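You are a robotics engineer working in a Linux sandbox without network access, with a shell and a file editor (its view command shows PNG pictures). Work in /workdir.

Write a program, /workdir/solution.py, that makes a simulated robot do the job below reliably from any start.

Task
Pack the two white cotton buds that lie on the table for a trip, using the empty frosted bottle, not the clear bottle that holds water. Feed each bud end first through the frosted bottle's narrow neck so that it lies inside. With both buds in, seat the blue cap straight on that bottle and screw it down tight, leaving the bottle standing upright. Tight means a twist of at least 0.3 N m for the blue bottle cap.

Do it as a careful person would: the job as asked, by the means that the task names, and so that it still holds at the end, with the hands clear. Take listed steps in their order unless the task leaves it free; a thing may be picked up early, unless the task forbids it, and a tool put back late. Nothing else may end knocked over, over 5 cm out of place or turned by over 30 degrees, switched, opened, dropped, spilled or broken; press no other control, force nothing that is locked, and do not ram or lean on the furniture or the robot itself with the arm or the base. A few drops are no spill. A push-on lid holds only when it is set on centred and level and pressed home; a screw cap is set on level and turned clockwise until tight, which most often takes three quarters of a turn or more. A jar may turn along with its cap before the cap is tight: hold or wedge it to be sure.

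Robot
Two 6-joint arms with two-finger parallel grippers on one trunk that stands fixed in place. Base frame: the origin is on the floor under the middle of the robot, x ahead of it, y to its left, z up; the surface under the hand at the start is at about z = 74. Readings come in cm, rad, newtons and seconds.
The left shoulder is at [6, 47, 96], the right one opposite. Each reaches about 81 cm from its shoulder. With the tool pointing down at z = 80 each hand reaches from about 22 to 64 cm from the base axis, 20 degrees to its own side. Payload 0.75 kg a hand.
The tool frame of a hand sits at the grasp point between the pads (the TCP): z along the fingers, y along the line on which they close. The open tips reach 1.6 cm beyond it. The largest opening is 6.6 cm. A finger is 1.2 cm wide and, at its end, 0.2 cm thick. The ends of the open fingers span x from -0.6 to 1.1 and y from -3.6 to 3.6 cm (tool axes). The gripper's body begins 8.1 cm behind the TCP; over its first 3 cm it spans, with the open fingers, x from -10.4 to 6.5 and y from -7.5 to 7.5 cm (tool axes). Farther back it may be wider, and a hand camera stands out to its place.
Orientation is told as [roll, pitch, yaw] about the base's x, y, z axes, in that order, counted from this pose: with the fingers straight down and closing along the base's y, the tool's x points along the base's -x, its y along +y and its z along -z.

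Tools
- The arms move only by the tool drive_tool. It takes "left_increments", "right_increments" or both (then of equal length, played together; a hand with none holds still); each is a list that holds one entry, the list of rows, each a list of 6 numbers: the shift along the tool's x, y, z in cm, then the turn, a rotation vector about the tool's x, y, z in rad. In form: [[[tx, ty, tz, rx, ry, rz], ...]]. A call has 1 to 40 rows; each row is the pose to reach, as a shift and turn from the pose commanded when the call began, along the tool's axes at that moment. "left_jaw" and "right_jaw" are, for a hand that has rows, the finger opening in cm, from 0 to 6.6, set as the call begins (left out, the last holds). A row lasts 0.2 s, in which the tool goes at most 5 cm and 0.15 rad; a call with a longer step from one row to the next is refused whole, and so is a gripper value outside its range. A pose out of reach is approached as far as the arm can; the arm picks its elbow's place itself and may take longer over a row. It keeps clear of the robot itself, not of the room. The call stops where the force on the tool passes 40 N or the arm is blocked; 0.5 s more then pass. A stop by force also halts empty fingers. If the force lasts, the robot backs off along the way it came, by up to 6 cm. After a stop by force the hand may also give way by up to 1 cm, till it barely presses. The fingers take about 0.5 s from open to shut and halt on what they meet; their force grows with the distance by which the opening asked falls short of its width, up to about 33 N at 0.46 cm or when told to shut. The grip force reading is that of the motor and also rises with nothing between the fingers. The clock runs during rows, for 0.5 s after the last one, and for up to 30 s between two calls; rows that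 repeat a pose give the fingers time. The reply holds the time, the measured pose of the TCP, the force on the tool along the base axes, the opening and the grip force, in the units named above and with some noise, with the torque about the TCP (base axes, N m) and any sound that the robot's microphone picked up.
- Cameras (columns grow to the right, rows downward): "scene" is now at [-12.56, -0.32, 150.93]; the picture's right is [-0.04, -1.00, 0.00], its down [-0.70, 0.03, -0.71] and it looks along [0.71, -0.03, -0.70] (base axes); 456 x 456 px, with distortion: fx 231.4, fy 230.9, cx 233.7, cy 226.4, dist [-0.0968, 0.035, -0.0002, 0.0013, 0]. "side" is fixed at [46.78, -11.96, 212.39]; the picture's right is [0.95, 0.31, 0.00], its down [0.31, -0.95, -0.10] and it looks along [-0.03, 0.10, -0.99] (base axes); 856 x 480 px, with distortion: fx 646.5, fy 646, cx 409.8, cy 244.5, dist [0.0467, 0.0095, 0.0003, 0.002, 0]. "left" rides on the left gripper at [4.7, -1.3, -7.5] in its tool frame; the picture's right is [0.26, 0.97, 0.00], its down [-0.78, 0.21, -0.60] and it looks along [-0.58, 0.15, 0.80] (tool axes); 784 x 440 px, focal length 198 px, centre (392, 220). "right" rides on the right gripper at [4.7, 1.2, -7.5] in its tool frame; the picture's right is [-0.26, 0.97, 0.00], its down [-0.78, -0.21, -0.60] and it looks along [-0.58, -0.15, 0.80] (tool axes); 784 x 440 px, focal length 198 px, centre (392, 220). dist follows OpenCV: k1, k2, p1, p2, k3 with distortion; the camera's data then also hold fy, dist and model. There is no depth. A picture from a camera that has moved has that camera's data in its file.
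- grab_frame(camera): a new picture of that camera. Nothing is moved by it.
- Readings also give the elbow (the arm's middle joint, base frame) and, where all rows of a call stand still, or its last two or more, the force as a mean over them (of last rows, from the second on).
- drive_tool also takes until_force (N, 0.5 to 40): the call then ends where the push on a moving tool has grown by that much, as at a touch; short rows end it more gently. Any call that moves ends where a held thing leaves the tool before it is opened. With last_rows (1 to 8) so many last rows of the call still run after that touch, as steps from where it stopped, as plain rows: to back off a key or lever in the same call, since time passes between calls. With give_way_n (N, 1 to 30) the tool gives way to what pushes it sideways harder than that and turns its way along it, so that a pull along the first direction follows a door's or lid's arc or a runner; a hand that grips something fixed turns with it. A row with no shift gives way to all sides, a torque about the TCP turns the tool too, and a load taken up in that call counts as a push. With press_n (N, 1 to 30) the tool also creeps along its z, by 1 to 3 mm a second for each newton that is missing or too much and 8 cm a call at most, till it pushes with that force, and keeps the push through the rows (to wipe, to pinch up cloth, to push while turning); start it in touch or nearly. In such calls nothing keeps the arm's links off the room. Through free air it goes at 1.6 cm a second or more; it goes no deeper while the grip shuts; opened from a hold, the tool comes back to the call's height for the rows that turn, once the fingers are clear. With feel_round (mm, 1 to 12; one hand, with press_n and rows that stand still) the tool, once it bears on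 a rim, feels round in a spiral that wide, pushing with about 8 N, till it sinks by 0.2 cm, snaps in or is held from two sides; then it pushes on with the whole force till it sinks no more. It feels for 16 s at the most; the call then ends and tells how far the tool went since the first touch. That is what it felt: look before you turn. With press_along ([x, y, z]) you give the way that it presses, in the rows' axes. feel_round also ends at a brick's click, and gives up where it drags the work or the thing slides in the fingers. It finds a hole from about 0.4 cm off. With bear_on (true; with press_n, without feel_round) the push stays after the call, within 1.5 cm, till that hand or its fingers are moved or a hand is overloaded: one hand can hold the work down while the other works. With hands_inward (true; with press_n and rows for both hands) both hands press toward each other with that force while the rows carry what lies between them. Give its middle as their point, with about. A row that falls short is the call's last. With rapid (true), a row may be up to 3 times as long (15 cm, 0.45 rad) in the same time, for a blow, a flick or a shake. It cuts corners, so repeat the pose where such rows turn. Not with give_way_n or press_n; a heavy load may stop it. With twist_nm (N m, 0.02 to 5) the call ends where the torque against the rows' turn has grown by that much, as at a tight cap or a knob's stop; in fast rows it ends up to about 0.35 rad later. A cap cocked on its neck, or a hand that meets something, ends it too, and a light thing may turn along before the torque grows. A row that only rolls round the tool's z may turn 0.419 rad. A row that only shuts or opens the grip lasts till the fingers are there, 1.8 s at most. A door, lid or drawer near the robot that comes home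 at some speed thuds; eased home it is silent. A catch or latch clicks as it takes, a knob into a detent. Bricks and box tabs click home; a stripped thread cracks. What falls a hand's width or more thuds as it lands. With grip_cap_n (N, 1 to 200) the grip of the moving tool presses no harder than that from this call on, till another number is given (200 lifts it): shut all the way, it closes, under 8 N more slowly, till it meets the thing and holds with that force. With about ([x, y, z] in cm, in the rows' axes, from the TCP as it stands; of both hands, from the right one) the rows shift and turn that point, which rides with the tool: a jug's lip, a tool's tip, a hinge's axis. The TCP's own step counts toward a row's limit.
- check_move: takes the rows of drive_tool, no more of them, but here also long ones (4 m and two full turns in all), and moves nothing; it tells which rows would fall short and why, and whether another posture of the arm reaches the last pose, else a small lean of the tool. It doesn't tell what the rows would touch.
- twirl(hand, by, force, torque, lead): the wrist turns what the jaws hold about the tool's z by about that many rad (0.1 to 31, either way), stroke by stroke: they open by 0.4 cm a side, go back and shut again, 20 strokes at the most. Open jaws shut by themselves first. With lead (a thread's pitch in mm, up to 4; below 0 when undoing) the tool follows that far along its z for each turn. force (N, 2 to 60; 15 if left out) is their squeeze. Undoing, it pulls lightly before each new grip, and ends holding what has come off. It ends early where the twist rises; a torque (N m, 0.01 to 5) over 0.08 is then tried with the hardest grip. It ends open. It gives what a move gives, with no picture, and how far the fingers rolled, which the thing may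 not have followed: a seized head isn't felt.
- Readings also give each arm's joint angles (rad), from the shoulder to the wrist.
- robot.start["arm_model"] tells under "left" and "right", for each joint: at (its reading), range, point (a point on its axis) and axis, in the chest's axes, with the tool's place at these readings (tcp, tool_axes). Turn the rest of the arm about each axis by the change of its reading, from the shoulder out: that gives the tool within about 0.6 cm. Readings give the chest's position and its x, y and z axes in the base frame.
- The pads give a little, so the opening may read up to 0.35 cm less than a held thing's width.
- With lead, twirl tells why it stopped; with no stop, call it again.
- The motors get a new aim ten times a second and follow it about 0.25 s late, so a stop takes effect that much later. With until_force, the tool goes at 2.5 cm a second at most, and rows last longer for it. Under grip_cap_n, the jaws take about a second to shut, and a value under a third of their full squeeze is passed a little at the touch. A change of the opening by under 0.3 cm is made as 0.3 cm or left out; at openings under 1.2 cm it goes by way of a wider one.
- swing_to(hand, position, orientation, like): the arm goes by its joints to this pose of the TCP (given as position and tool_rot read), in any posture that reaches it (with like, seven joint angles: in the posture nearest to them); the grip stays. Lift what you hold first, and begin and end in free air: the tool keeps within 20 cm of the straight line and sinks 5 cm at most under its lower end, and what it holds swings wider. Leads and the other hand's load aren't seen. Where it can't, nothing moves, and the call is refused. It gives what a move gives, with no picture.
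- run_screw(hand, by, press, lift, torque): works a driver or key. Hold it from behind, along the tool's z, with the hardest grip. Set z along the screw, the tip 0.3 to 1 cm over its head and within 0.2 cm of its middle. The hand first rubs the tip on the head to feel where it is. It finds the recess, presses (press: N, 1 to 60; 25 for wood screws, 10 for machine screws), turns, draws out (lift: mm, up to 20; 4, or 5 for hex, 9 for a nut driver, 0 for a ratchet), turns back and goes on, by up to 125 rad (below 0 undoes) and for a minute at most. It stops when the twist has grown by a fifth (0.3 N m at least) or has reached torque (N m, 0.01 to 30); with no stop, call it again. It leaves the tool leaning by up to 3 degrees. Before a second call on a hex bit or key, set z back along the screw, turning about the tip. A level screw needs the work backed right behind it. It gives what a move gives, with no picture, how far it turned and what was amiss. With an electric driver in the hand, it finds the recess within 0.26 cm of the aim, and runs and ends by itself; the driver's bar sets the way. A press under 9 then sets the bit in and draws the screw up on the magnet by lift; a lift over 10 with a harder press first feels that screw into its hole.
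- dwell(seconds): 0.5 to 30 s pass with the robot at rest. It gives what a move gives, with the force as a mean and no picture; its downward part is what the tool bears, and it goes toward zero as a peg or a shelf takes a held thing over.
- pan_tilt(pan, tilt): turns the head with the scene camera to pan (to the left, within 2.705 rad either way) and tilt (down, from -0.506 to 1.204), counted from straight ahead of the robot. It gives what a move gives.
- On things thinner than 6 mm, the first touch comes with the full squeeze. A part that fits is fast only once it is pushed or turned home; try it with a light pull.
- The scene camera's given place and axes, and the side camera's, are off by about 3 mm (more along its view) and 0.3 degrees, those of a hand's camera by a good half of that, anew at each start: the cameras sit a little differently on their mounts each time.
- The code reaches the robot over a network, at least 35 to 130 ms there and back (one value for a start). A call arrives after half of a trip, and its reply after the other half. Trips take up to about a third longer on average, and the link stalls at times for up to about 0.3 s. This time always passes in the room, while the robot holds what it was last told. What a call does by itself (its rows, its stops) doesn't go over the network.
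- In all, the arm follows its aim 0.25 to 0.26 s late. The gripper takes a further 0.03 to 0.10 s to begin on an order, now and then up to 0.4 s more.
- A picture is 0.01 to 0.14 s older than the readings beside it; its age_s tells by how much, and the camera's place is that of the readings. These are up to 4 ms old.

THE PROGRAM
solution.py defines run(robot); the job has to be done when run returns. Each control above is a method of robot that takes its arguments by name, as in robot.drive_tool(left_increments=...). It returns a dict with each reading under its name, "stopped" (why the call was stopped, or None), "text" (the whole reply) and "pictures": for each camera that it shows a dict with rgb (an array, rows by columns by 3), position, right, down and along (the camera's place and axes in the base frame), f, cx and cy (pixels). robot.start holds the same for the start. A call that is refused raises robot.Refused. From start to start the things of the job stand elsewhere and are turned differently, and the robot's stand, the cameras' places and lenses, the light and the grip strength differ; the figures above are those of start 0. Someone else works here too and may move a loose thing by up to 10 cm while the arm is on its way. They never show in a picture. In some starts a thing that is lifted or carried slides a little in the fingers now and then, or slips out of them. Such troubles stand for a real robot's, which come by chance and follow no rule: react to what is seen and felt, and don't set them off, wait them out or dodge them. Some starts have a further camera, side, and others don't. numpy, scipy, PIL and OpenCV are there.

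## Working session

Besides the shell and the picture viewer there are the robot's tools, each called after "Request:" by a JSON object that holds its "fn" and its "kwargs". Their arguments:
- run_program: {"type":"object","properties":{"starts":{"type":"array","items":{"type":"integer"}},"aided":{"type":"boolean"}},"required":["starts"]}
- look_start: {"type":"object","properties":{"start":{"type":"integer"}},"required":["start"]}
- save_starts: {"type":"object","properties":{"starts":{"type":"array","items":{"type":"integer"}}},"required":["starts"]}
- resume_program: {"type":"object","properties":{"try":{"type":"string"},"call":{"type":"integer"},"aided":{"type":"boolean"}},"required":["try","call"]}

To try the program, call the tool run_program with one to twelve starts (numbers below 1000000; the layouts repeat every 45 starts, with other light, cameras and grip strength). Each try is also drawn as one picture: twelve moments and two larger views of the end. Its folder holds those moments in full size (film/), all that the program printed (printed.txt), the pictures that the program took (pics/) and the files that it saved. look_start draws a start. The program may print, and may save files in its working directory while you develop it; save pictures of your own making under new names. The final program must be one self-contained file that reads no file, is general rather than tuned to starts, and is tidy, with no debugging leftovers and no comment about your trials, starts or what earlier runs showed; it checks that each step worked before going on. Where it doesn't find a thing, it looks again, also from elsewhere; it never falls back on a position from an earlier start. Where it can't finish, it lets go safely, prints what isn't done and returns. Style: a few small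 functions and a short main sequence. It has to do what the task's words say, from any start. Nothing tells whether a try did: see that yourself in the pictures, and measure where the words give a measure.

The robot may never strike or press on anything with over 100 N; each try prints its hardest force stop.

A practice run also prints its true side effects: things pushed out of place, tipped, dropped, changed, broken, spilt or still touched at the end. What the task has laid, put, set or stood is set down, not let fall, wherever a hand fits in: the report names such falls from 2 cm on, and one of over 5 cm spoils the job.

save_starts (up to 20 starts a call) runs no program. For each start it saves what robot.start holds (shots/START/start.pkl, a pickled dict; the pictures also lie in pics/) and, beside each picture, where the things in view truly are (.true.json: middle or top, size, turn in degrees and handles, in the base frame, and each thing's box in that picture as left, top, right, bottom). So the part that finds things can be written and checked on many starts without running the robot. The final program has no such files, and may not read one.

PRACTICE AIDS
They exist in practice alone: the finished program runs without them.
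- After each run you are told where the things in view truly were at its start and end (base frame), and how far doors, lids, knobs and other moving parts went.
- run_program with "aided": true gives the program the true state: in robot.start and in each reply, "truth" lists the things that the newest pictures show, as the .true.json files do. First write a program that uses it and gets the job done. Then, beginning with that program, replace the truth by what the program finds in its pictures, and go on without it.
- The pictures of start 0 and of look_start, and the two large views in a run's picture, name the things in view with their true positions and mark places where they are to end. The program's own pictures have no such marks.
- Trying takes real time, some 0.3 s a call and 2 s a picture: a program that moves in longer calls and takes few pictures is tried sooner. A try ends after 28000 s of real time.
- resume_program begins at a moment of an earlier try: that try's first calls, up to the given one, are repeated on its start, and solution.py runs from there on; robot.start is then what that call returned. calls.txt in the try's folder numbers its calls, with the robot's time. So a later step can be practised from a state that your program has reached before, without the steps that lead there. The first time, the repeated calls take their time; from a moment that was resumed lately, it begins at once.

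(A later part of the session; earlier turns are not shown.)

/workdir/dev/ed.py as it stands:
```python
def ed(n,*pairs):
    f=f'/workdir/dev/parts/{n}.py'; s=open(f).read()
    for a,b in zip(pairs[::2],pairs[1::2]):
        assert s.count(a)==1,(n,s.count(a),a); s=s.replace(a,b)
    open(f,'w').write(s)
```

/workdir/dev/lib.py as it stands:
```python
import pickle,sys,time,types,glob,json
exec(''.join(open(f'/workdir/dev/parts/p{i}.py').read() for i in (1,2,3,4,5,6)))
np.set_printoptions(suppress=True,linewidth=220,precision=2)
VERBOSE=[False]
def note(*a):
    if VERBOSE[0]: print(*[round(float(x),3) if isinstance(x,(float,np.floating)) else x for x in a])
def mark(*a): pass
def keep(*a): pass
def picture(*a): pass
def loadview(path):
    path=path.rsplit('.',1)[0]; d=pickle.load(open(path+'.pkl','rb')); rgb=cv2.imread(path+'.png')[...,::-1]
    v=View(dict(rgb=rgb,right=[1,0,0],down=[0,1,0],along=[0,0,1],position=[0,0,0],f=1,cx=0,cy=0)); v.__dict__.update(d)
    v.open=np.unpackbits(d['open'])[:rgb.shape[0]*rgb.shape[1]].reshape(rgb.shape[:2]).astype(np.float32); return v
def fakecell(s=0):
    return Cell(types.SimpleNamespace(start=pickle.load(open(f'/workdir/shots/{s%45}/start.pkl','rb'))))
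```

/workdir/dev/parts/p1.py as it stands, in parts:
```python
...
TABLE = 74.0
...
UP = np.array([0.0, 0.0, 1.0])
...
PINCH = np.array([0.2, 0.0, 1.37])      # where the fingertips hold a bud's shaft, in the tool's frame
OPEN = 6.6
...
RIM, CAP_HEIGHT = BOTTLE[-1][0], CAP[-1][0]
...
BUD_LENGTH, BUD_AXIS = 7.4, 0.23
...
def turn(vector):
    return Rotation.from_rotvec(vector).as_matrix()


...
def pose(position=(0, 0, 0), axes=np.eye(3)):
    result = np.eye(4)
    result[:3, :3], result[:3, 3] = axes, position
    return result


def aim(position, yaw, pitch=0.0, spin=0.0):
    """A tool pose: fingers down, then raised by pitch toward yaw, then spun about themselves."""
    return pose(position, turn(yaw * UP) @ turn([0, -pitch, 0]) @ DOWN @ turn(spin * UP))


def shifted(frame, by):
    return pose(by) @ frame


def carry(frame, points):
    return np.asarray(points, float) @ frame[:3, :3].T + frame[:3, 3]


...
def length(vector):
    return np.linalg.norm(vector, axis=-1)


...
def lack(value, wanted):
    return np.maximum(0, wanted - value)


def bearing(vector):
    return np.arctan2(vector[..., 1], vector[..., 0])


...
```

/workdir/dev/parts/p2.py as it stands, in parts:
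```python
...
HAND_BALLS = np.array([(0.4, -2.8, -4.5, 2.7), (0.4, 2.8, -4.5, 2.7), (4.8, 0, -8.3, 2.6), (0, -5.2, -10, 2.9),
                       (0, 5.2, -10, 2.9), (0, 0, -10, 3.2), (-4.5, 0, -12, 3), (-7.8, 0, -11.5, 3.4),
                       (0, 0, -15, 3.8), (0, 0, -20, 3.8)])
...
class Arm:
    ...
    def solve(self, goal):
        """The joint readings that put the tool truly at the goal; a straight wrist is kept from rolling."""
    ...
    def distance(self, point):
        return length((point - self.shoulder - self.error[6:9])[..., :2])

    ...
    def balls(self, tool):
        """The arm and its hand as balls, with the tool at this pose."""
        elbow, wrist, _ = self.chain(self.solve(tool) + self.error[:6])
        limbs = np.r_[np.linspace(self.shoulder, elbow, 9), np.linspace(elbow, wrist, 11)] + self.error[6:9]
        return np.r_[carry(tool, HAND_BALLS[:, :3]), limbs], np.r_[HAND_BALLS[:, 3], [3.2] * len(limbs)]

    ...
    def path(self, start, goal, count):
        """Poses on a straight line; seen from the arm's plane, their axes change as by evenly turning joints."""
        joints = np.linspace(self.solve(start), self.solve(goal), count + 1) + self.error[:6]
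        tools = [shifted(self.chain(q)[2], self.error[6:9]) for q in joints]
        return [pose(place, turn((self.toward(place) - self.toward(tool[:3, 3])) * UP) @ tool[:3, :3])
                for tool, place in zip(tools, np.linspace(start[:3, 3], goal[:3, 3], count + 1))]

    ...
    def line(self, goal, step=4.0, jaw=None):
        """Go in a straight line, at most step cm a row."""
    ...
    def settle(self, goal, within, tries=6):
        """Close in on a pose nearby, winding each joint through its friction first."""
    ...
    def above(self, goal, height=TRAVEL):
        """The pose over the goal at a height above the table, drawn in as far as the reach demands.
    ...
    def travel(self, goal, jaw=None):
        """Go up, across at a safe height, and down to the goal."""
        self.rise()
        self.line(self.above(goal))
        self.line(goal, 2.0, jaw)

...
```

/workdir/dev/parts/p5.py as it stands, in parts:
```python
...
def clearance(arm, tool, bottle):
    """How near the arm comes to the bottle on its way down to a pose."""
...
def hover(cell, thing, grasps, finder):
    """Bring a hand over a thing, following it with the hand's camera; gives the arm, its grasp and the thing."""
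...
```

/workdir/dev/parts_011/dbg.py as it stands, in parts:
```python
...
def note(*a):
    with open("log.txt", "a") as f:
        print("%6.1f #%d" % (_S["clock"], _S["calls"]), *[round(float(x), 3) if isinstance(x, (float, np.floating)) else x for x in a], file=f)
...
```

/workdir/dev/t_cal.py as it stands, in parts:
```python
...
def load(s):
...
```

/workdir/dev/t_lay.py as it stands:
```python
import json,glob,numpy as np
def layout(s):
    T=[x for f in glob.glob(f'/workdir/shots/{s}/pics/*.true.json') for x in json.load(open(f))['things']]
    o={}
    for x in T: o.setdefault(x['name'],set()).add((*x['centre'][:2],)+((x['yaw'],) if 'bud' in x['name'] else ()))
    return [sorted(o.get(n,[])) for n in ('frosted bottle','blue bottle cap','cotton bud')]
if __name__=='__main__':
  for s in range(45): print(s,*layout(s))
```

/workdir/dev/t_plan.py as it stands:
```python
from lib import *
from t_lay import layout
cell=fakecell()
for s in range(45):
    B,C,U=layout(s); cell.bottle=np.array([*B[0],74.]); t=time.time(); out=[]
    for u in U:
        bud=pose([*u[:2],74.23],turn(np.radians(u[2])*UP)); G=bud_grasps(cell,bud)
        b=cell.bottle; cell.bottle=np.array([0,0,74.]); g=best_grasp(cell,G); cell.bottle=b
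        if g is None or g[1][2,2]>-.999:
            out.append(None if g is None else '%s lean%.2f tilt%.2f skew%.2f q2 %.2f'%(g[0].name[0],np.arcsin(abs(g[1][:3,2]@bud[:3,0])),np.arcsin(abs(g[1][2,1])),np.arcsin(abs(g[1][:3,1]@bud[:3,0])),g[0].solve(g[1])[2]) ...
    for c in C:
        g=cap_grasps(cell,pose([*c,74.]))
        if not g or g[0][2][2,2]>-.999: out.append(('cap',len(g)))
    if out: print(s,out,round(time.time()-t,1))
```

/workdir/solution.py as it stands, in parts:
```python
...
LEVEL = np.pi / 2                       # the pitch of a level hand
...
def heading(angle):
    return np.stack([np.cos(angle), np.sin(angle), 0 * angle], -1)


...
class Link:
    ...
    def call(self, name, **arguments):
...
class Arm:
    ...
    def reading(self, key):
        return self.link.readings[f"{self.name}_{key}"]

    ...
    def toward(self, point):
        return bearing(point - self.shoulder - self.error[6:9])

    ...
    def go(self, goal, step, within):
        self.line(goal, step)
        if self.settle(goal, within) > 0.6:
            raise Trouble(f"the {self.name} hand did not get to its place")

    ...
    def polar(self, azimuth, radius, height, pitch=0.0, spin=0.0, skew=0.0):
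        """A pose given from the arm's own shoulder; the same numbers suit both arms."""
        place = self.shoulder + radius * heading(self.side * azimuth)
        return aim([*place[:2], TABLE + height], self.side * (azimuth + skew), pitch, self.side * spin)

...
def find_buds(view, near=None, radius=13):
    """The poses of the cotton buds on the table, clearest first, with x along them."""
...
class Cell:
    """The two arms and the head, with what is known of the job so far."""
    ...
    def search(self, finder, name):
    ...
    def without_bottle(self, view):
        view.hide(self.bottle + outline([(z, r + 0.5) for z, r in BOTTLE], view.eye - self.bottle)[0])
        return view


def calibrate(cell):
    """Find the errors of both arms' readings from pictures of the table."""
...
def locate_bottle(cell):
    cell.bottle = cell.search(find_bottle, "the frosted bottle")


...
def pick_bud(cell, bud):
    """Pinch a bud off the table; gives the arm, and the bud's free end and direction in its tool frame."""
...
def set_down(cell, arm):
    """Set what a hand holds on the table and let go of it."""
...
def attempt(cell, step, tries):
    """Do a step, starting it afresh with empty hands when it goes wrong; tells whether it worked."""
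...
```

```bash
cd /workdir/dev; cp -r parts parts_013; cat > /tmp/e.py <<'EOF'
from ed import ed
ed('p1', "BUD_LENGTH, BUD_AXIS = 7.4, 0.23\n", "BUD_LENGTH, BUD_AXIS = 7.4, 0.23\nPINCH_FORCE = 6                         # in N; a hard pinch shoots a bud out of the fingertips\n")
ed('p2', """        rows = [(self.aimed + rows[0]) / 2] + rows + rows[-1:] * 2
""", """        rows = list(np.unwrap([self.aimed] + rows, axis=0)[1:])
        rows = [(self.aimed + rows[0]) / 2] + rows + rows[-1:] * 2
""")
ed('p5', """def clearance(arm, tool, bottle):
    \"\"\"How near the arm comes to the bottle on its way down to a pose.\"\"\"
    nearest = []
    for step in arm.path(arm.above(tool), tool, 4):
        middles, radii = arm.balls(step)
        on_axis = bottle + np.clip(middles[:, 2:] - TABLE, 0, RIM - 3) * UP
        nearest.append((length(middles - on_axis) - radii - 3).min())
    return min(nearest)


def best_grasp(cell, grasps):
    \"\"\"The arm and the pose of the best grasp that keeps clear of the bottle, or None.\"\"\"
    rated = []
    for cost, arm, tool in grasps:
        room, q = clearance(arm, tool, cell.bottle), arm.solve(tool)
        far_side = carry(tool, HAND_BALLS[:, :3])[:, 0].max()
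        if room > 1.0:
            cost += lack(room, 4) + 8 * lack(q[2], 1.0) + 0.1 * abs(q[5]) + 0.5 * lack(62, far_side)
""", """def clearance(arm, tool, bottle):
    \"\"\"How near the arm comes to the bottle at a pose.\"\"\"
    middles, radii = arm.balls(tool)
    on_axis = bottle + np.clip(middles[:, 2:] - TABLE, 0, RIM - 3) * UP
    return (length(middles - on_axis) - radii - 3).min()


def best_grasp(cell, grasps):
    \"\"\"The arm and the pose of the best grasp on the way to which the wrist is calm and the bottle is clear, or None.\"\"\"
    rated = []
    for cost, arm, tool in grasps:
        way = arm.path(arm.above(tool @ HOVER), tool @ HOVER, 4) + [tool] + arm.path(tool, arm.above(tool), 4)
        room, q = min(clearance(arm, step, cell.bottle) for step in way), arm.solve(tool)
        whirl = abs(np.diff([arm.solve(step) for step in way], axis=0)).max()
        far_side = carry(tool, HAND_BALLS[:, :3])[:, 0].max()
        if room > 1.0 and whirl < 0.6:
            cost += lack(room, 4) + 8 * lack(q[2], 1.0) + 0.1 * abs(q[5]) + 0.5 * lack(62, far_side)
""",
"""def reachable(grasps):
""", """HOVER = pose([0, 0, -6.5])               # from a grasp to where the hand looks at the thing


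def reachable(grasps):
""",
"arm.travel(tool @ pose([0, 0, -6.5]), OPEN)", "arm.travel(tool @ HOVER, OPEN)",
"""PINCH_FORCE = 6


def bud_grasps(cell, bud):
    \"\"\"Pinches near either end of the bud; for a far bud the hand leans along it, or a little across it.\"\"\"
    grasps = []
    for way, lean, tilt, skew in itertools.product((bud[:3, 0], -bud[:3, 0]), (0, 0.2, 0.35, 0.5, 0.6),
                                                   (0, -0.15, 0.15, -0.3, 0.3, -0.42, 0.42), (0, -0.22, 0.22)):
        tool = aim(bud[:3, 3] - 1.8 * way, bearing(way) + skew, lean, np.pi)
        tool = pose(tool[:3, 3], turn(tilt * way) @ tool[:3, :3]) @ pose(-PINCH)
        cost = 6 * lean + 60 * tilt ** 2 + 8 * abs(tilt) + 6 * abs(skew)
        grasps += [(cost + 0.02 * arm.distance(bud[:3, 3]), arm, tool) for arm in cell.arms if tool[2, 2] < -0.76]
    return reachable(grasps)
""", """def bud_grasps(cell, bud):
    \"\"\"Pinches near either end of the bud. For a far bud the hand leans, and stands askew: shutting turns the bud.\"\"\"
    grasps = []
    for way, lean, skew in itertools.product((bud[:3, 0], -bud[:3, 0]), (0, 0.2, 0.35, 0.5, 0.6, 0.7, 0.77),
                                             0.2 * np.arange(-5, 6)):
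        tool = aim(bud[:3, 3] - 1.8 * way, bearing(way) + skew, lean, np.pi) @ pose(-PINCH)
        cost = 6 * lean + 30 * lack(0.6, lean) + 6 * abs(skew)
        grasps += [(cost + 0.02 * arm.distance(bud[:3, 3]), arm, tool) for arm in cell.arms]
    return reachable(grasps)
""",
"""    for _ in range(4):
        goal = shifted(tool, (min(arm.pose[2, 3] - tool[2, 3], 0.25) - 0.35) * UP)
""", """    for _ in range(5):
        goal = shifted(tool, (min(arm.pose[2, 3] - tool[2, 3], 0.6) - 0.35) * UP)
""",
"""    arm, tool, _ = hover(cell, bud, bud_grasps, nearest)
    arm.line(tool @ pose([0, 0, -1.5]), 1.0, 2.2)
    arm.settle(tool @ pose([0, 0, -1.5]), 0.12)
""", """    arm, tool, bud = hover(cell, bud, bud_grasps, nearest)
    arm.line(shifted(tool, 1.5 * UP), 1.0, 2.2 + 4 * abs(tool[:3, 1] @ bud[:3, 0]))
    arm.settle(shifted(tool, 1.5 * UP), 0.12)
""")
EOF
python /tmp/e.py 2>&1 || (cd /workdir/dev && PYTHONPATH=. python /tmp/e.py); cat ed.py; sed -i "s/tilt%.2f //; s/np.arcsin(abs(g\[1\]\[:3,2\]@bud\[:3,0\])),np.arcsin(abs(g\[1\]\[2,1\]))/np.arccos(-g[1][2,2])/" t_plan.py; OMP_NUM_THREADS=1 timeout 500 python t_plan.py
```

```text
Traceback (most recent call last):
  File "/tmp/e.py", line 1, in <module>
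    from ed import ed
ModuleNotFoundError: No module named 'ed'
def ed(n,*pairs):
    f=f'/workdir/dev/parts/{n}.py'; s=open(f).read()
    for a,b in zip(pairs[::2],pairs[1::2]):
        assert s.count(a)==1,(n,s.count(a),a); s=s.replace(a,b)
    open(f,'w').write(s)
0 ['r lean0.20 skew0.00 q2 0.92'] 0.4
1 ['l lean0.50 skew0.00 q2 0.96', 'l lean0.60 skew0.40 q2 0.86'] 0.2
2 ['l lean0.35 skew0.20 q2 1.00', ('cap', 5)] 0.3
7 ['r lean0.20 skew0.00 q2 1.01'] 0.3
16 ['r lean0.50 skew0.00 q2 0.99', 'l lean0.60 skew0.00 q2 0.91'] 0.2
18 ['l lean0.50 skew0.00 q2 0.99'] 0.3
21 [('cap', 8)] 0.3
25 ['l lean0.60 skew0.00 q2 1.05'] 0.2
```

```bash
cd /workdir/dev; cat > t_map.py <<'EOF'
from lib import *
cell=fakecell(); cell.bottle=np.array([0,0,74.])
print('   ',*['%3d'%y for y in range(40,-25,-5)])
for x in (19,21,23,25,30,40,50,55,58,61,64,67):
    row=[]
    for y in range(40,-25,-5):
        n=0
        for a in np.arange(6)*np.pi/6:
            n+=best_grasp(cell,bud_grasps(cell,pose([x,y,74.23],turn(a*UP)))[:12]) is not None
        row.append(n)
    print('%3d'%x,*['%3d'%n for n in row],flush=True)
EOF
OMP_NUM_THREADS=1 timeout 570 python t_map.py
```

```text
     40  35  30  25  20  15  10   5   0  -5 -10 -15 -20
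 19   5   5   5   5   5   5   5   5   5   5   5   5   5
 21   6   6   6   6   6   6   6   6   6   6   6   6   6
 23   6   6   6   6   6   6   6   6   6   6   6   6   6
 25   6   6   6   6   6   6   6   6   6   6   6   6   6
 30   6   6   6   6   6   6   6   6   6   6   6   6   6
 40   6   6   6   6   6   6   6   6   6   6   6   6   6
 50   6   6   6   6   6   6   6   6   6   6   6   6   6
 55   6   6   6   6   6   6   6   6   6   6   6   6   6
 58   6   6   6   6   6   6   6   6   6   6   6   6   6
 61   6   6   6   6   6   6   6   6   6   6   6   6   6
 64   6   6   6   6   6   6   6   5   0   5   6   6   6
 67   6   6   6   6   6   6   5   0   0   0   5   6   6
```

```bash
cd /workdir/dev; cat > exp4.py <<'EOF'

CONFIG = [(0.6, 0.4), (0.6, 0.8), (0.7, 0), (0.7, 0.6), (0.77, 0.2), (0.35, 0.2), (0.6, 1.0), (0.77, 0.8), (0.5, 0.6)]
def trial(cell, lean, skew):
    global bud_grasps
    def bud_grasps(cell, bud):
        G = []
        for way, t, arm in itertools.product((bud[:3, 0], -bud[:3, 0]), (skew, -skew), cell.arms):
            tool = aim(bud[:3, 3] - 1.8 * way, bearing(way) + t, lean, np.pi) @ pose(-PINCH)
            G.append((-5 * tool[:3, 2] @ heading(arm.toward(bud[:3, 3])) + 5 * lack(arm.solve(tool)[4], 0.5), arm, tool))
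        return reachable(G)
    def finder(view):
        buds = [b for b in find_buds(cell.without_bottle(view)) if b[1, 3] < 42 and best_grasp(cell, bud_grasps(cell, b))]
        return buds[0] if buds else None
    bud = cell.search(finder, "bud")
    arm, tip, along = pick_bud(cell, bud)
    w = arm.opening
    arm.travel(arm.polar(0.6, 47, 26, LEVEL - lean)); arm.link.call("dwell", seconds=6); arm.go(arm.polar(0.6, 50, 25, LEVEL - lean), 1.0, 0.15); arm.line(shifted(arm.pose, -5 * UP), 0.6)
    out = "ok %s %.2f %.2f F%.1f free %.1f" % (arm.name[0], w, arm.opening, arm.reading("finger_force"), length(tip - PINCH))
    set_down(cell, arm)
    return out
def run(robot):
    cell = Cell(robot); calibrate(cell); locate_bottle(cell)
    for c in CONFIG:
        note("STEP", c)
        try: out = trial(cell, *c)
        except Trouble as t:
            out = str(t)[-32:]; note("TROUBLE", t); attempt(cell, let_go, 3)
        note("RESULT", c, out)
EOF
cat parts/p{1,2,3,4,5,6}.py exp4.py parts/dbg.py > ../solution.py; python -c "compile(open('/workdir/solution.py').read(),'s','exec')"
```

```text
(no output)
```

Request:
{"fn": "run_program", "kwargs": {"starts": [49,88,66,65,54,56,64,75,77,89], "aided": true}}

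```text
start 49: the program ran to its end; ended at 641 s after 311 calls; force stops 0; side effects: none; picture: runs/014_start49/film.png
truly, at the start (base frame, cm): cotton bud middle [46.2, 15.2, 74.2], turned 118.0 degrees; frosted bottle middle [40.0, -15.4, 82.1], turned 55.0 degrees; cotton bud middle [30.8, 20.7, 74.2], turned 158.0 degrees; blue bottle cap middle [31.2, -13.0, 74.8], turned -180.0 degrees; white bottle cap middle [56.2, 2.0, 74.8], turned -180.0 degrees
truly, at the end (base frame, cm): cotton bud middle [45.3, 14.8, 74.2], turned 83.0 degrees; frosted bottle middle [40.0, -15.4, 82.1], turned 55.0 degrees; cotton bud middle [29.2, 18.8, 74.2], turned -171.0 degrees; used battery box middle [53.0, -60.5, 76.2], turned -180.0 degrees; battery middle [55.5, -51.0, 74.5], turned 90.0 degrees
truly, parts that move: wipe pack lid turns from 0 (shut) to 150 (open) degrees: -0 at the start, -0 to -0 on the way, -0 at the end

start 88: the program ran to its end; ended at 726 s after 329 calls; force stops 1, the hardest at 40 N; side effects: none; picture: runs/014_start88/film.png
truly, at the start (base frame, cm): cotton bud middle [27.4, 7.1, 74.2], turned 72.0 degrees; frosted bottle middle [38.0, -14.6, 82.1], turned -100.0 degrees; cotton bud middle [26.3, 17.1, 74.2], turned 0.0 degrees; blue bottle cap middle [26.5, -13.0, 74.8], turned -180.0 degrees; white bottle cap middle [51.5, 2.0, 74.8], turned -180.0 degrees
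truly, at the end (base frame, cm): cotton bud middle [27.4, 7.1, 74.2], turned 72.0 degrees; frosted bottle middle [38.0, -14.6, 82.1], turned -100.0 degrees; cotton bud middle [25.2, 17.1, 74.2], turned 73.0 degrees; used battery box middle [53.0, -60.5, 76.2], turned -180.0 degrees; battery middle [55.5, -51.0, 74.5], turned 90.0 degrees; battery middle [58.0, -51.0, 74.5], turned -100.0 degrees
truly, parts that move: wipe pack lid turns from 0 (shut) to 150 (open) degrees: -0 at the start, -0 to -0 on the way, -0 at the end

start 66: the program ran to its end; ended at 579 s after 270 calls; force stops 0; side effects: none; picture: runs/014_start66/film.png
truly, at the start (base frame, cm): cotton bud middle [53.7, 15.6, 74.2], turned -88.0 degrees; frosted bottle middle [46.5, 2.4, 82.1], turned 2.0 degrees; cotton bud middle [47.2, 28.6, 74.2], turned -152.0 degrees; blue bottle cap middle [40.0, 1.0, 74.8], turned -180.0 degrees
truly, at the end (base frame, cm): cotton bud middle [53.7, 15.6, 74.2], turned -88.0 degrees; frosted bottle middle [46.5, 2.4, 82.1], turned 2.0 degrees; cotton bud middle [42.3, 26.0, 74.2], turned -144.0 degrees; used battery box middle [53.0, -60.5, 76.2], turned -180.0 degrees; battery middle [55.5, -51.0, 74.5], turned 90.0 degrees
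truly, parts that move: wipe pack lid turns from 0 (shut) to 150 (open) degrees: -0 at the start, -0 to -0 on the way, -0 at the end

start 65: the program ran to its end; ended at 753 s after 349 calls; force stops 1, the hardest at 40 N; side effects: none; picture: runs/014_start65/film.png
truly, at the start (base frame, cm): cotton bud middle [47.3, 7.5, 74.2], turned 172.0 degrees; frosted bottle middle [38.7, 5.5, 82.1], turned 6.0 degrees; cotton bud middle [35.3, 22.0, 74.2], turned -18.0 degrees; blue bottle cap middle [40.8, -13.0, 74.8], turned -180.0 degrees
truly, at the end (base frame, cm): cotton bud middle [47.3, 7.5, 74.2], turned 172.0 degrees; frosted bottle middle [38.7, 5.5, 82.1], turned 6.0 degrees; cotton bud middle [36.8, 17.1, 74.2], turned 110.0 degrees; battery middle [50.5, -51.0, 74.5], turned 90.0 degrees; used battery box middle [48.0, -60.5, 76.2], turned -180.0 degrees; battery middle [53.0, -51.0, 74.5], turned -100.0 degrees
truly, parts that move: wipe pack lid turns from 0 (shut) to 150 (open) degrees: -0 at the start, -0 to -0 on the way, -0 at the end

start 54: the program ran to its end; ended at 584 s after 282 calls; force stops 1, the hardest at 40 N; side effects: none; picture: runs/014_start54/film.png
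truly, at the start (base frame, cm): cotton bud middle [47.4, 25.3, 74.2], turned 83.0 degrees; frosted bottle middle [52.2, 0.8, 82.1], turned 15.0 degrees; cotton bud middle [51.0, 36.4, 74.2], turned 76.0 degrees; blue bottle cap middle [35.0, -0.6, 74.8], turned 180.0 degrees
truly, at the end (base frame, cm): cotton bud middle [41.3, 22.4, 74.2], turned 90.0 degrees; frosted bottle middle [52.2, 0.8, 82.1], turned 15.0 degrees; cotton bud middle [52.5, 35.9, 74.2], turned 93.0 degrees; used battery box middle [48.0, -55.5, 76.2], turned 180.0 degrees; battery middle [50.5, -46.0, 74.5], turned 90.0 degrees; battery middle [53.0, -46.0, 74.5], turned -100.0 degrees; wipe pack lid middle [64.5, 46.5, 79.0], turned to -0.0 degrees (shut 0.0, open 150.0)
truly, parts that move: wipe pack lid turns from 0 (shut) to 150 (open) degrees: -0 at the start, -0 to -0 on the way, -0 at the end

start 56: the program ran to its end; ended at 747 s after 347 calls; force stops 0; side effects: none; picture: runs/014_start56/film.png
truly, at the start (base frame, cm): cotton bud middle [44.3, 19.3, 74.2], turned -165.0 degrees; frosted bottle middle [48.6, 2.0, 82.1], turned 14.0 degrees; cotton bud middle [48.8, 34.1, 74.2], turned -100.0 degrees; blue bottle cap middle [35.0, -5.7, 74.8], turned 180.0 degrees; white bottle cap middle [60.0, 9.3, 74.8], turned 180.0 degrees
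truly, at the end (base frame, cm): cotton bud middle [47.5, 23.4, 74.2], turned -174.0 degrees; frosted bottle middle [48.6, 2.0, 82.1], turned 14.0 degrees; cotton bud middle [49.4, 34.1, 74.2], turned -88.0 degrees; battery middle [50.5, -51.0, 74.5], turned 90.0 degrees; used battery box middle [48.0, -60.5, 76.2], turned 180.0 degrees; battery middle [53.0, -51.0, 74.5], turned -100.0 degrees
truly, parts that move: wipe pack lid turns from 0 (shut) to 150 (open) degrees: -0 at the start, -0 to -0 on the way, -0 at the end

start 64: the program ran to its end; ended at 736 s after 346 calls; force stops 2, the hardest at 57 N; side effects: none; picture: runs/014_start64/film.png
truly, at the start (base frame, cm): cotton bud middle [31.0, 24.7, 74.2], turned -10.0 degrees; frosted bottle middle [37.3, 4.7, 82.1], turned -17.0 degrees; cotton bud middle [37.1, 33.9, 74.2], turned -151.0 degrees; blue bottle cap middle [35.0, -2.2, 74.8], turned 180.0 degrees
truly, at the end (base frame, cm): cotton bud middle [30.2, 23.0, 74.2], turned 64.0 degrees; frosted bottle middle [37.3, 4.7, 82.1], turned -17.0 degrees; cotton bud middle [38.5, 34.0, 74.2], turned -82.0 degrees; used battery box middle [48.0, -60.5, 76.2], turned 180.0 degrees; battery middle [50.5, -51.0, 74.5], turned 90.0 degrees; battery middle [53.0, -51.0, 74.5], turned -100.0 degrees
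truly, parts that move: wipe pack lid turns from 0 (shut) to 150 (open) degrees: -0 at the start, -0 to -0 on the way, -0 at the end
the left arm fell short: stopped in row 1 (left hand): the force on the tool passed its limit at 57 N (the readings are from after the stop)

start 75: the program ran to its end; ended at 531 s after 254 calls; force stops 4, the hardest at 40 N; side effects: none; picture: runs/014_start75/film.png
truly, at the start (base frame, cm): cotton bud middle [32.5, 18.4, 74.2], turned 127.0 degrees; frosted bottle middle [50.9, 2.4, 82.1], turned -169.0 degrees; cotton bud middle [45.0, 35.7, 74.2], turned -14.0 degrees; blue bottle cap middle [35.0, -3.3, 74.8], turned -180.0 degrees
truly, at the end (base frame, cm): cotton bud middle [31.0, 18.0, 74.2], turned 68.0 degrees; frosted bottle middle [50.9, 2.4, 82.1], turned -169.0 degrees; cotton bud middle [45.5, 36.7, 74.2], turned 101.0 degrees; battery middle [50.5, -56.0, 74.5], turned 90.0 degrees; battery middle [53.0, -56.0, 74.5], turned -100.0 degrees; used battery box middle [48.0, -65.5, 76.2], turned -180.0 degrees
truly, parts that move: wipe pack lid turns from 0 (shut) to 150 (open) degrees: -0 at the start, -0 to -0 on the way, -0 at the end

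start 77: the program ran to its end; ended at 687 s after 311 calls; force stops 0; side effects: none; picture: runs/014_start77/film.png
truly, at the start (base frame, cm): cotton bud middle [30.8, 22.3, 74.2], turned 77.0 degrees; frosted bottle middle [43.7, 2.5, 82.1], turned 59.0 degrees; cotton bud middle [40.9, 33.0, 74.2], turned -93.0 degrees; blue bottle cap middle [35.0, -2.6, 74.8], turned 180.0 degrees; white bottle cap middle [60.0, 12.4, 74.8], turned 180.0 degrees
truly, at the end (base frame, cm): cotton bud middle [29.1, 23.4, 74.2], turned 7.0 degrees; frosted bottle middle [43.7, 2.5, 82.1], turned 59.0 degrees; cotton bud middle [50.0, 20.9, 74.2], turned -70.0 degrees; used battery box middle [48.0, -55.5, 76.2], turned 180.0 degrees; battery middle [50.5, -46.0, 74.5], turned 90.0 degrees; battery middle [53.0, -46.0, 74.5], turned -100.0 degrees; wipe pack lid middle [64.5, 46.5, 79.0], turned to -0.0 degrees (shut 0.0, open 150.0)
truly, parts that move: wipe pack lid turns from 0 (shut) to 150 (open) degrees: -0 at the start, -0 to -0 on the way, -0 at the end

start 89: the program ran to its end; ended at 667 s after 324 calls; force stops 1, the hardest at 40 N; side effects: none; picture: runs/014_start89/film.png
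truly, at the start (base frame, cm): cotton bud middle [32.4, 11.3, 74.2], turned -124.0 degrees; frosted bottle middle [41.8, -3.6, 82.1], turned 19.0 degrees; cotton bud middle [40.4, 27.7, 74.2], turned -146.0 degrees; blue bottle cap middle [35.0, -12.5, 74.8], turned -180.0 degrees
truly, at the end (base frame, cm): cotton bud middle [33.6, 11.0, 74.2], turned -118.0 degrees; frosted bottle middle [41.8, -3.6, 82.1], turned 19.0 degrees; cotton bud middle [43.4, 21.1, 74.2], turned -168.0 degrees; battery middle [50.5, -56.0, 74.5], turned 90.0 degrees; battery middle [53.0, -56.0, 74.5], turned -100.0 degrees; used battery box middle [48.0, -65.5, 76.2], turned -180.0 degrees
truly, parts that move: wipe pack lid turns from 0 (shut) to 150 (open) degrees: -0 at the start, -0 to -0 on the way, -0 at the end
```

```bash
cd /workdir; grep RESULT runs/014_*/log.txt | sed -e 's/runs.014_start//; s/.log.txt: *[0-9.]* #[0-9]* RESULT//' | sort -k2,3 -s | cut -c1-90
```

```text
49 (0.35, 0.2) ok l 0.38 0.38 F8.0 free 5.9
54 (0.35, 0.2) ok l 0.41 0.41 F7.5 free 5.5
56 (0.35, 0.2) ok l 0.40 0.40 F8.3 free 5.7
64 (0.35, 0.2) ok l 0.42 0.41 F7.6 free 5.6
65 (0.35, 0.2) ok l 0.44 0.41 F5.8 free 5.4
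66 (0.35, 0.2) ok l 0.40 0.40 F8.0 free 5.6
75 (0.35, 0.2) ok l 0.40 0.40 F5.7 free 5.9
77 (0.35, 0.2) ok l 0.43 0.43 F7.3 free 5.5
88 (0.35, 0.2) ok l 0.39 0.39 F7.1 free 5.3
89 (0.35, 0.2) ok l 0.40 0.40 F6.6 free 5.6
49 (0.5, 0.6) ok l 0.42 0.42 F4.4 free 5.8
54 (0.5, 0.6) ok l 0.37 0.41 F5.1 free 5.2
56 (0.5, 0.6) ok l 0.40 0.40 F7.3 free 5.6
64 (0.5, 0.6) ok l 0.41 0.41 F6.2 free 5.6
65 (0.5, 0.6) eadings are from after the stop)
66 (0.5, 0.6) d): the held thing left the tool
75 (0.5, 0.6) ok l 0.44 0.44 F6.7 free 5.6
77 (0.5, 0.6) ok l 0.43 0.43 F7.3 free 5.7
88 (0.5, 0.6) eadings are from after the stop)
89 (0.5, 0.6) d): the held thing left the tool
49 (0.6, 0.4) ok l 0.42 0.42 F5.0 free 4.6
54 (0.6, 0.4) ok l 0.44 0.41 F3.5 free 4.8
56 (0.6, 0.4) ok l 0.40 0.40 F8.5 free 5.5
64 (0.6, 0.4) ok l 0.41 0.41 F6.5 free 5.8
65 (0.6, 0.4) ok l 0.41 0.41 F5.4 free 5.8
66 (0.6, 0.4) to pick is not where it was seen
75 (0.6, 0.4)  fingers did not shut on the bud
77 (0.6, 0.4) ok l 0.46 0.46 F4.5 free 6.1
88 (0.6, 0.4) ok l 0.36 0.42 F6.1 free 5.4
89 (0.6, 0.4) ok l 0.44 0.40 F6.3 free 5.5
49 (0.6, 0.8) ok l 0.38 0.38 F6.8 free 6.4
54 (0.6, 0.8)  fingers did not shut on the bud
56 (0.6, 0.8) ok l 0.38 0.38 F8.7 free 5.4
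64 (0.6, 0.8) eadings are from after the stop)
65 (0.6, 0.8) ok l 0.41 0.41 F8.2 free 6.9
66 (0.6, 0.8) d): the held thing left the tool
75 (0.6, 0.8) eadings are from after the stop)
77 (0.6, 0.8) ok l 0.40 0.40 F7.5 free 6.0
88 (0.6, 0.8) ok l 0.44 0.44 F8.1 free 5.3
89 (0.6, 0.8) ok l 0.42 0.42 F5.2 free 5.8
49 (0.6, 1.0) ok l 0.45 0.45 F6.6 free 7.0
54 (0.6, 1.0) eadings are from after the stop)
56 (0.6, 1.0) d): the held thing left the tool
64 (0.6, 1.0)  fingers did not shut on the bud
65 (0.6, 1.0) ok l 0.41 0.41 F5.5 free 5.6
66 (0.6, 1.0) ok l 0.37 0.37 F11.6 free 5.7
75 (0.6, 1.0) ok l 0.40 0.38 F6.5 free 5.4
77 (0.6, 1.0)  fingers did not shut on the bud
88 (0.6, 1.0) d): the held thing left the tool
89 (0.6, 1.0) eadings are from after the stop)
49 (0.7, 0) ok l 0.45 0.45 F7.7 free 5.8
54 (0.7, 0) ok l 0.44 0.44 F5.5 free 5.3
56 (0.7, 0) ok l 0.44 0.44 F7.3 free 5.6
64 (0.7, 0) ok l 0.42 0.41 F7.0 free 5.6
65 (0.7, 0) ok l 0.44 0.41 F7.7 free 5.4
66 (0.7, 0) ok l 0.47 0.43 F5.3 free 4.9
75 (0.7, 0) eadings are from after the stop)
77 (0.7, 0)  fingers did not shut on the bud
88 (0.7, 0) ok l 0.44 0.44 F6.7 free 5.3
89 (0.7, 0) ok l 0.44 0.40 F5.8 free 5.5
49 (0.7, 0.6) d): the held thing left the tool
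54 (0.7, 0.6) d): the held thing left the tool
56 (0.7, 0.6) ok l 0.40 0.40 F8.9 free 5.8
64 (0.7, 0.6) ok l 0.42 0.42 F4.3 free 5.7
65 (0.7, 0.6) ok l 0.44 0.44 F8.9 free 6.0
66 (0.7, 0.6) ok l 0.43 0.43 F3.6 free 5.3
75 (0.7, 0.6) eadings are from after the stop)
77 (0.7, 0.6) ok l 0.40 0.40 F5.2 free 5.7
88 (0.7, 0.6) ok r 0.39 0.39 F7.5 free 6.2
89 (0.7, 0.6) ok l 0.44 0.44 F7.5 free 5.9
49 (0.77, 0.2) ght arm fell short: out of reach
54 (0.77, 0.2)  fingers did not shut on the bud
56 (0.77, 0.2) ok l 0.40 0.40 F8.7 free 5.7
64 (0.77, 0.2) ok l 0.37 0.37 F10.8 free 5.4
65 (0.77, 0.2) ok l 0.44 0.44 F8.4 free 5.4
66 (0.77, 0.2) d): the held thing left the tool
75 (0.77, 0.2) eadings are from after the stop)
77 (0.77, 0.2) ok l 0.40 0.40 F7.7 free 5.6
88 (0.77, 0.2) ok r 0.39 0.39 F6.3 free 5.0
89 (0.77, 0.2) ok l 0.44 0.42 F6.1 free 5.4
49 (0.77, 0.8) d): the held thing left the tool
54 (0.77, 0.8) d): the held thing left the tool
56 (0.77, 0.8) d): the held thing left the tool
64 (0.77, 0.8) d): the held thing left the tool
65 (0.77, 0.8) ok l 0.44 0.44 F8.1 free 5.7
66 (0.77, 0.8)  fingers did not shut on the bud
75 (0.77, 0.8) ok l 0.44 0.46 F6.2 free 5.2
77 (0.77, 0.8) d): the held thing left the tool
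88 (0.77, 0.8) ok r 0.42 0.42 F7.8 free 5.3
89 (0.77, 0.8) d): the held thing left the tool
```

```bash
cd /workdir; for s in 88 65 54 64 75 89; do echo == $s; grep -v "settle\|view\|bud?\|stops so far: ., the hardest at .. N'\]$" runs/014_start$s/log.txt | grep -B3 ">> drive_tool stopped.*force" | cut -c1-175; done
```

```text
== 88
 707.4 #320 on table [ 0.03 -0.01  0.45] [-8.4, 8.7, 20.4]
 714.5 #323 line left [25.88 19.88 75.51] err [ 0.16 -0.09  0.26] 0.012 q [0.71 0.42 2.35 1.26 0.47 0.8 ]
 714.5 #323 on table [ 0.16 -0.09  0.44] [-7.5, 9.3, 17.4]
 716.6 #325   >> drive_tool stopped in row 1 (left hand): the force on the tool passed its limit at 40 N (the readings are from after the stop); the commanded pose is now the 
== 65
 733.8 #340 on table [0.17 0.08 0.25] [-7.6, 12.1, 16.7]
 741.6 #343 line left [36.07 19.29 75.26] err [0.12 0.02 0.27] 0.007 q [0.59 0.49 2.18 1.36 0.34 1.17]
 741.6 #343 on table [0.12 0.02 0.2 ] [-15.3, 12.3, 17.0]
 743.4 #345   >> drive_tool stopped in row 1 (left hand): the force on the tool passed its limit at 40 N (the readings are from after the stop); the commanded pose is now the 
== 54
 448.8 #221 on table [ 0.11 -0.01  0.41] [-6.8, 3.7, 11.0]
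 457.5 #224 line left [50.73 39.04 75.35] err [0.19 0.03 0.29] 0.009 q [0.04 0.6  1.99 1.24 0.45 1.15]
 457.5 #224 on table [0.19 0.03 0.39] [-10.9, -0.5, 10.3]
 459.3 #226   >> drive_tool stopped in row 1 (left hand): the force on the tool passed its limit at 40 N (the readings are from after the stop); the commanded pose is now the 
== 64
 217.7 #111 line left [ 38.27  36.55 103.  ] err [0.04 0.03 0.11] 0.011 q [-0.01 -0.13  1.94  0.56  1.33  1.49]
 221.6 #112 line left [38.27 36.55 77.25] err [-0.21 -0.04 -0.07] 0.004 q [-0.01  0.43  2.27  1.03  0.71  0.7 ]
 223.8 #113 line left [38.27 36.55 75.25] err [-0.1  -0.06  0.33] 0.006 q [-0.01  0.49  2.25  1.08  0.69  0.63]
 224.7 #114   >> drive_tool stopped in row 1 (left hand): the force on the tool passed its limit at 45 N (the readings are from after the stop); the commanded pose is now the 
--
 232.3 #118 line left [ 38.27  36.55 103.  ] err [-0.16  0.13 -0.15] 0.007 q [-0.02 -0.13  1.94  0.56  1.34  1.48]
 236.2 #119 line left [38.27 36.55 77.25] err [-0.16  0.02 -0.05] 0.004 q [-0.01  0.43  2.26  1.02  0.71  0.71]
 238.4 #120 line left [38.27 36.55 75.25] err [-0.04  0.05  0.31] 0.006 q [-0.01  0.49  2.25  1.07  0.69  0.64]
 239.3 #121   >> drive_tool stopped in row 1 (left hand): the force on the tool passed its limit at 57 N (the readings are from after the stop); the commanded pose is now the 
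== 75
 115.6 #73 line left [31.99 20.91 76.75] err [-0.01  0.04 -0.02] 0.003 q [0.55 0.45 2.29 1.26 0.5  0.71]
 119.0 #76 line left [31.99 20.91 75.5 ] err [ 0.1  -0.02  0.2 ] 0.006 q [0.55 0.48 2.28 1.32 0.49 0.64]
 119.0 #76 on table [ 0.1  -0.02  0.45] [-10.3, 9.2, 15.0]
 124.7 #78   >> drive_tool stopped in row 8 (left hand): the force on the tool passed its limit at 40 N (the readings are from after the stop); the commanded pose is now the m
--
 141.3 #85 line left [52.14 34.33 80.12] err [ 0.07 -0.03  0.14] 0.008 q [ 0.29  1.17  0.64 -0.03  1.96 -0.01]
 142.4 #87 hover left 0.461 0.007 [48.52 35.51 75.15] [-0.63  0.15 -0.76] [ 0.29  1.08  1.01 -0.02  1.68 -0.01]
 145.1 #88 line left [48.52 35.51 76.65] err [ 0.86 -0.36  1.42] 0.051 q [ 0.29  1.01  1.02 -0.02  1.69 -0.01]
 149.7 #91   >> drive_tool stopped in row 4 (left hand): the force on the tool passed its limit at 40 N (the readings are from after the stop); the commanded pose is now the m
--
 166.0 #98 line left [51.98 37.44 80.12] err [0.1  0.07 0.1 ] 0.009 q [0.11 1.02 0.94 0.25 1.74 0.39]
 167.1 #100 hover left 0.259 0.003 [48.05 35.7  75.15] [-0.6  -0.22 -0.76] [0.15 0.99 1.2  0.26 1.52 0.36]
 169.8 #101 line left [48.05 35.7  76.65] err [1.06 0.36 1.46] 0.049 q [0.14 0.92 1.2  0.26 1.53 0.37]
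 173.9 #104   >> drive_tool stopped in row 4 (left hand): the force on the tool passed its limit at 40 N (the readings are from after the stop); the commanded pose is now the 
--
 182.3 #108 RESULT (0.7, 0.6) eadings are from after the stop)
 182.3 #108 STEP (0.77, 0.2)
 185.7 #110 line left [ 38.21  39.32 103.  ] err [-0.01  0.04 -0.02] 0.006 q [0.21 0.34 1.41 0.08 2.08 0.14]
 189.6 #111   >> drive_tool stopped in row 16 (left hand): the force on the tool passed its limit at 40 N (the readings are from after the stop); the commanded pose is now the
== 89
 563.5 #268 on table [ 0.04 -0.05  0.26] [-13.7, 12.3, 5.3]
 565.1 #269 line left [33.37 11.73 75.16] err [ 0.09 -0.03  0.28] 0.007 q [0.73 0.93 1.26 0.41 1.41 0.69]
 565.1 #269 on table [ 0.09 -0.03  0.19] [-8.2, 6.4, 6.8]
 569.0 #271   >> drive_tool stopped in row 1 (left hand): the force on the tool passed its limit at 40 N (the readings are from after the stop); the commanded pose is now the 
```

```bash
cd /workdir/dev; cat sheet.py | head -30; grep -n "view" ../runs/014_start75/log.txt | sed -n 14,24p | cut -c1-60; ls ../runs/014_start75/film | head -20; python - <<'EOF'
import json,glob
T={}
for f in glob.glob('/workdir/shots/30/pics/*.true.json'):
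    for x in json.load(open(f))['things']: T[(x['name'],tuple(x['centre']))]=x.get('size')
for k,v in T.items(): print(k,v)
EOF
```

```text
import sys,cv2,numpy as np,glob,os
# sheet.py run tag[:x0,y0,x1,y1[,zoom]] ...   (tag prefix; '+' before a tag draws marks)
run=glob.glob('/workdir/runs/'+sys.argv[1])[0]; ims=[]
M=[l.split() for l in open(run+'/marks.txt')] if os.path.exists(run+'/marks.txt') else []
for a in sys.argv[2:]:
    r=run
    if '/' in a: r,a=a.split('/'); r=glob.glob('/workdir/runs/'+r)[0]
    if os.path.exists(r+'/marks.txt'): M=[l.split() for l in open(r+'/marks.txt')]
    tag,*box=a.split(':'); m=tag.startswith('+'); tag=tag.lstrip('+')
    f=sorted(glob.glob(f'{r}/v/{int(tag):03d}_*.png'))[0]; im=cv2.imread(f); name=os.path.basename(f)[:-4]
    b=[float(v) for v in box[0].split(',')] if box else [0,0,im.shape[1],im.shape[0]]
    z=b[4] if len(b)>4 else 1; x0,y0,x1,y1=map(int,b[:4])
    im=cv2.resize(im[y0:y1,x0:x1],None,fx=z,fy=z,interpolation=cv2.INTER_CUBIC)
    if m:
        for l in M:
            if l[0]==name:
                for p in np.array(l[2:],float).reshape(-1,2): cv2.circle(im,tuple(int(v) for v in (p-[x0,y0]+.5)*z),3 if l[1]=='held' else 0,(0,255,0),1)
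    cv2.putText(im,name,(3,14),0,.5,(0,255,255),1); ims.append(im)
W=1570; rows=[[]]
for im in ims:
    if sum(i.shape[1] for i in rows[-1])+im.shape[1]>W: rows.append([])
    rows[-1].append(im)
W=max(sum(i.shape[1] for i in r) for r in rows); out=[]
for r in rows:
    h=max(i.shape[0] for i in r); x=np.hstack([np.pad(i,((0,h-i.shape[0]),(0,0),(0,0))) for i in r]); out.append(np.pad(x,((0,0),(0,W-x.shape[1]),(0,0))))
cv2.imwrite('/tmp/a.png',np.vstack(out))
17:  51.4 #43 view 014_scene bud [32.5, 18.4, 74.2] bud [45.
20:  51.4 #44 view 015_scene bud [32.5, 18.4, 74.2] bud [45.
26:  67.9 #48 view 016_left cap [35.0, -3.3, 74.8] y-180.0 b
36:  80.1 #57 view 017_left cap [35.0, -3.3, 74.8] y-180.0 b
46: 102.4 #68 view 018_scene bud [32.5, 18.4, 74.2] bud [45.
51: 112.9 #72 view 019_left cap [35.0, -3.3, 74.8] y-180.0 b
55: 116.7 #75 view 020_left cap [35.0, -3.3, 74.8] y-180.0 b
67: 133.8 #83 view 021_scene bud [32.0, 18.1, 74.2] bud [45.
75: 142.4 #87 view 022_left cap [35.0, -3.3, 74.8] y-180.0 b
93: 158.4 #96 view 023_scene bud [32.0, 18.1, 74.2] bud [45.
102: 167.1 #100 view 024_left cap [35.0, -3.3, 74.8] y-180.0
00_0s.png
01_31s.png
02_60s.png
03_88s.png
04_125s.png
05_150s.png
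06_193s.png
07_242s.png
08_315s.png
09_441s.png
10_472s.png
11_531s.png
('cotton bud', (32.5, 18.4, 74.2)) [7.4, 0.5, 0.5]
('frosted bottle', (50.9, 2.4, 82.1)) [6.0, 6.0, 16.3]
('cotton bud', (45.0, 35.7, 74.2)) [7.4, 0.5, 0.5]
('blue bottle cap', (35.0, -3.3, 74.8)) [3.6, 3.6, 1.6]
```

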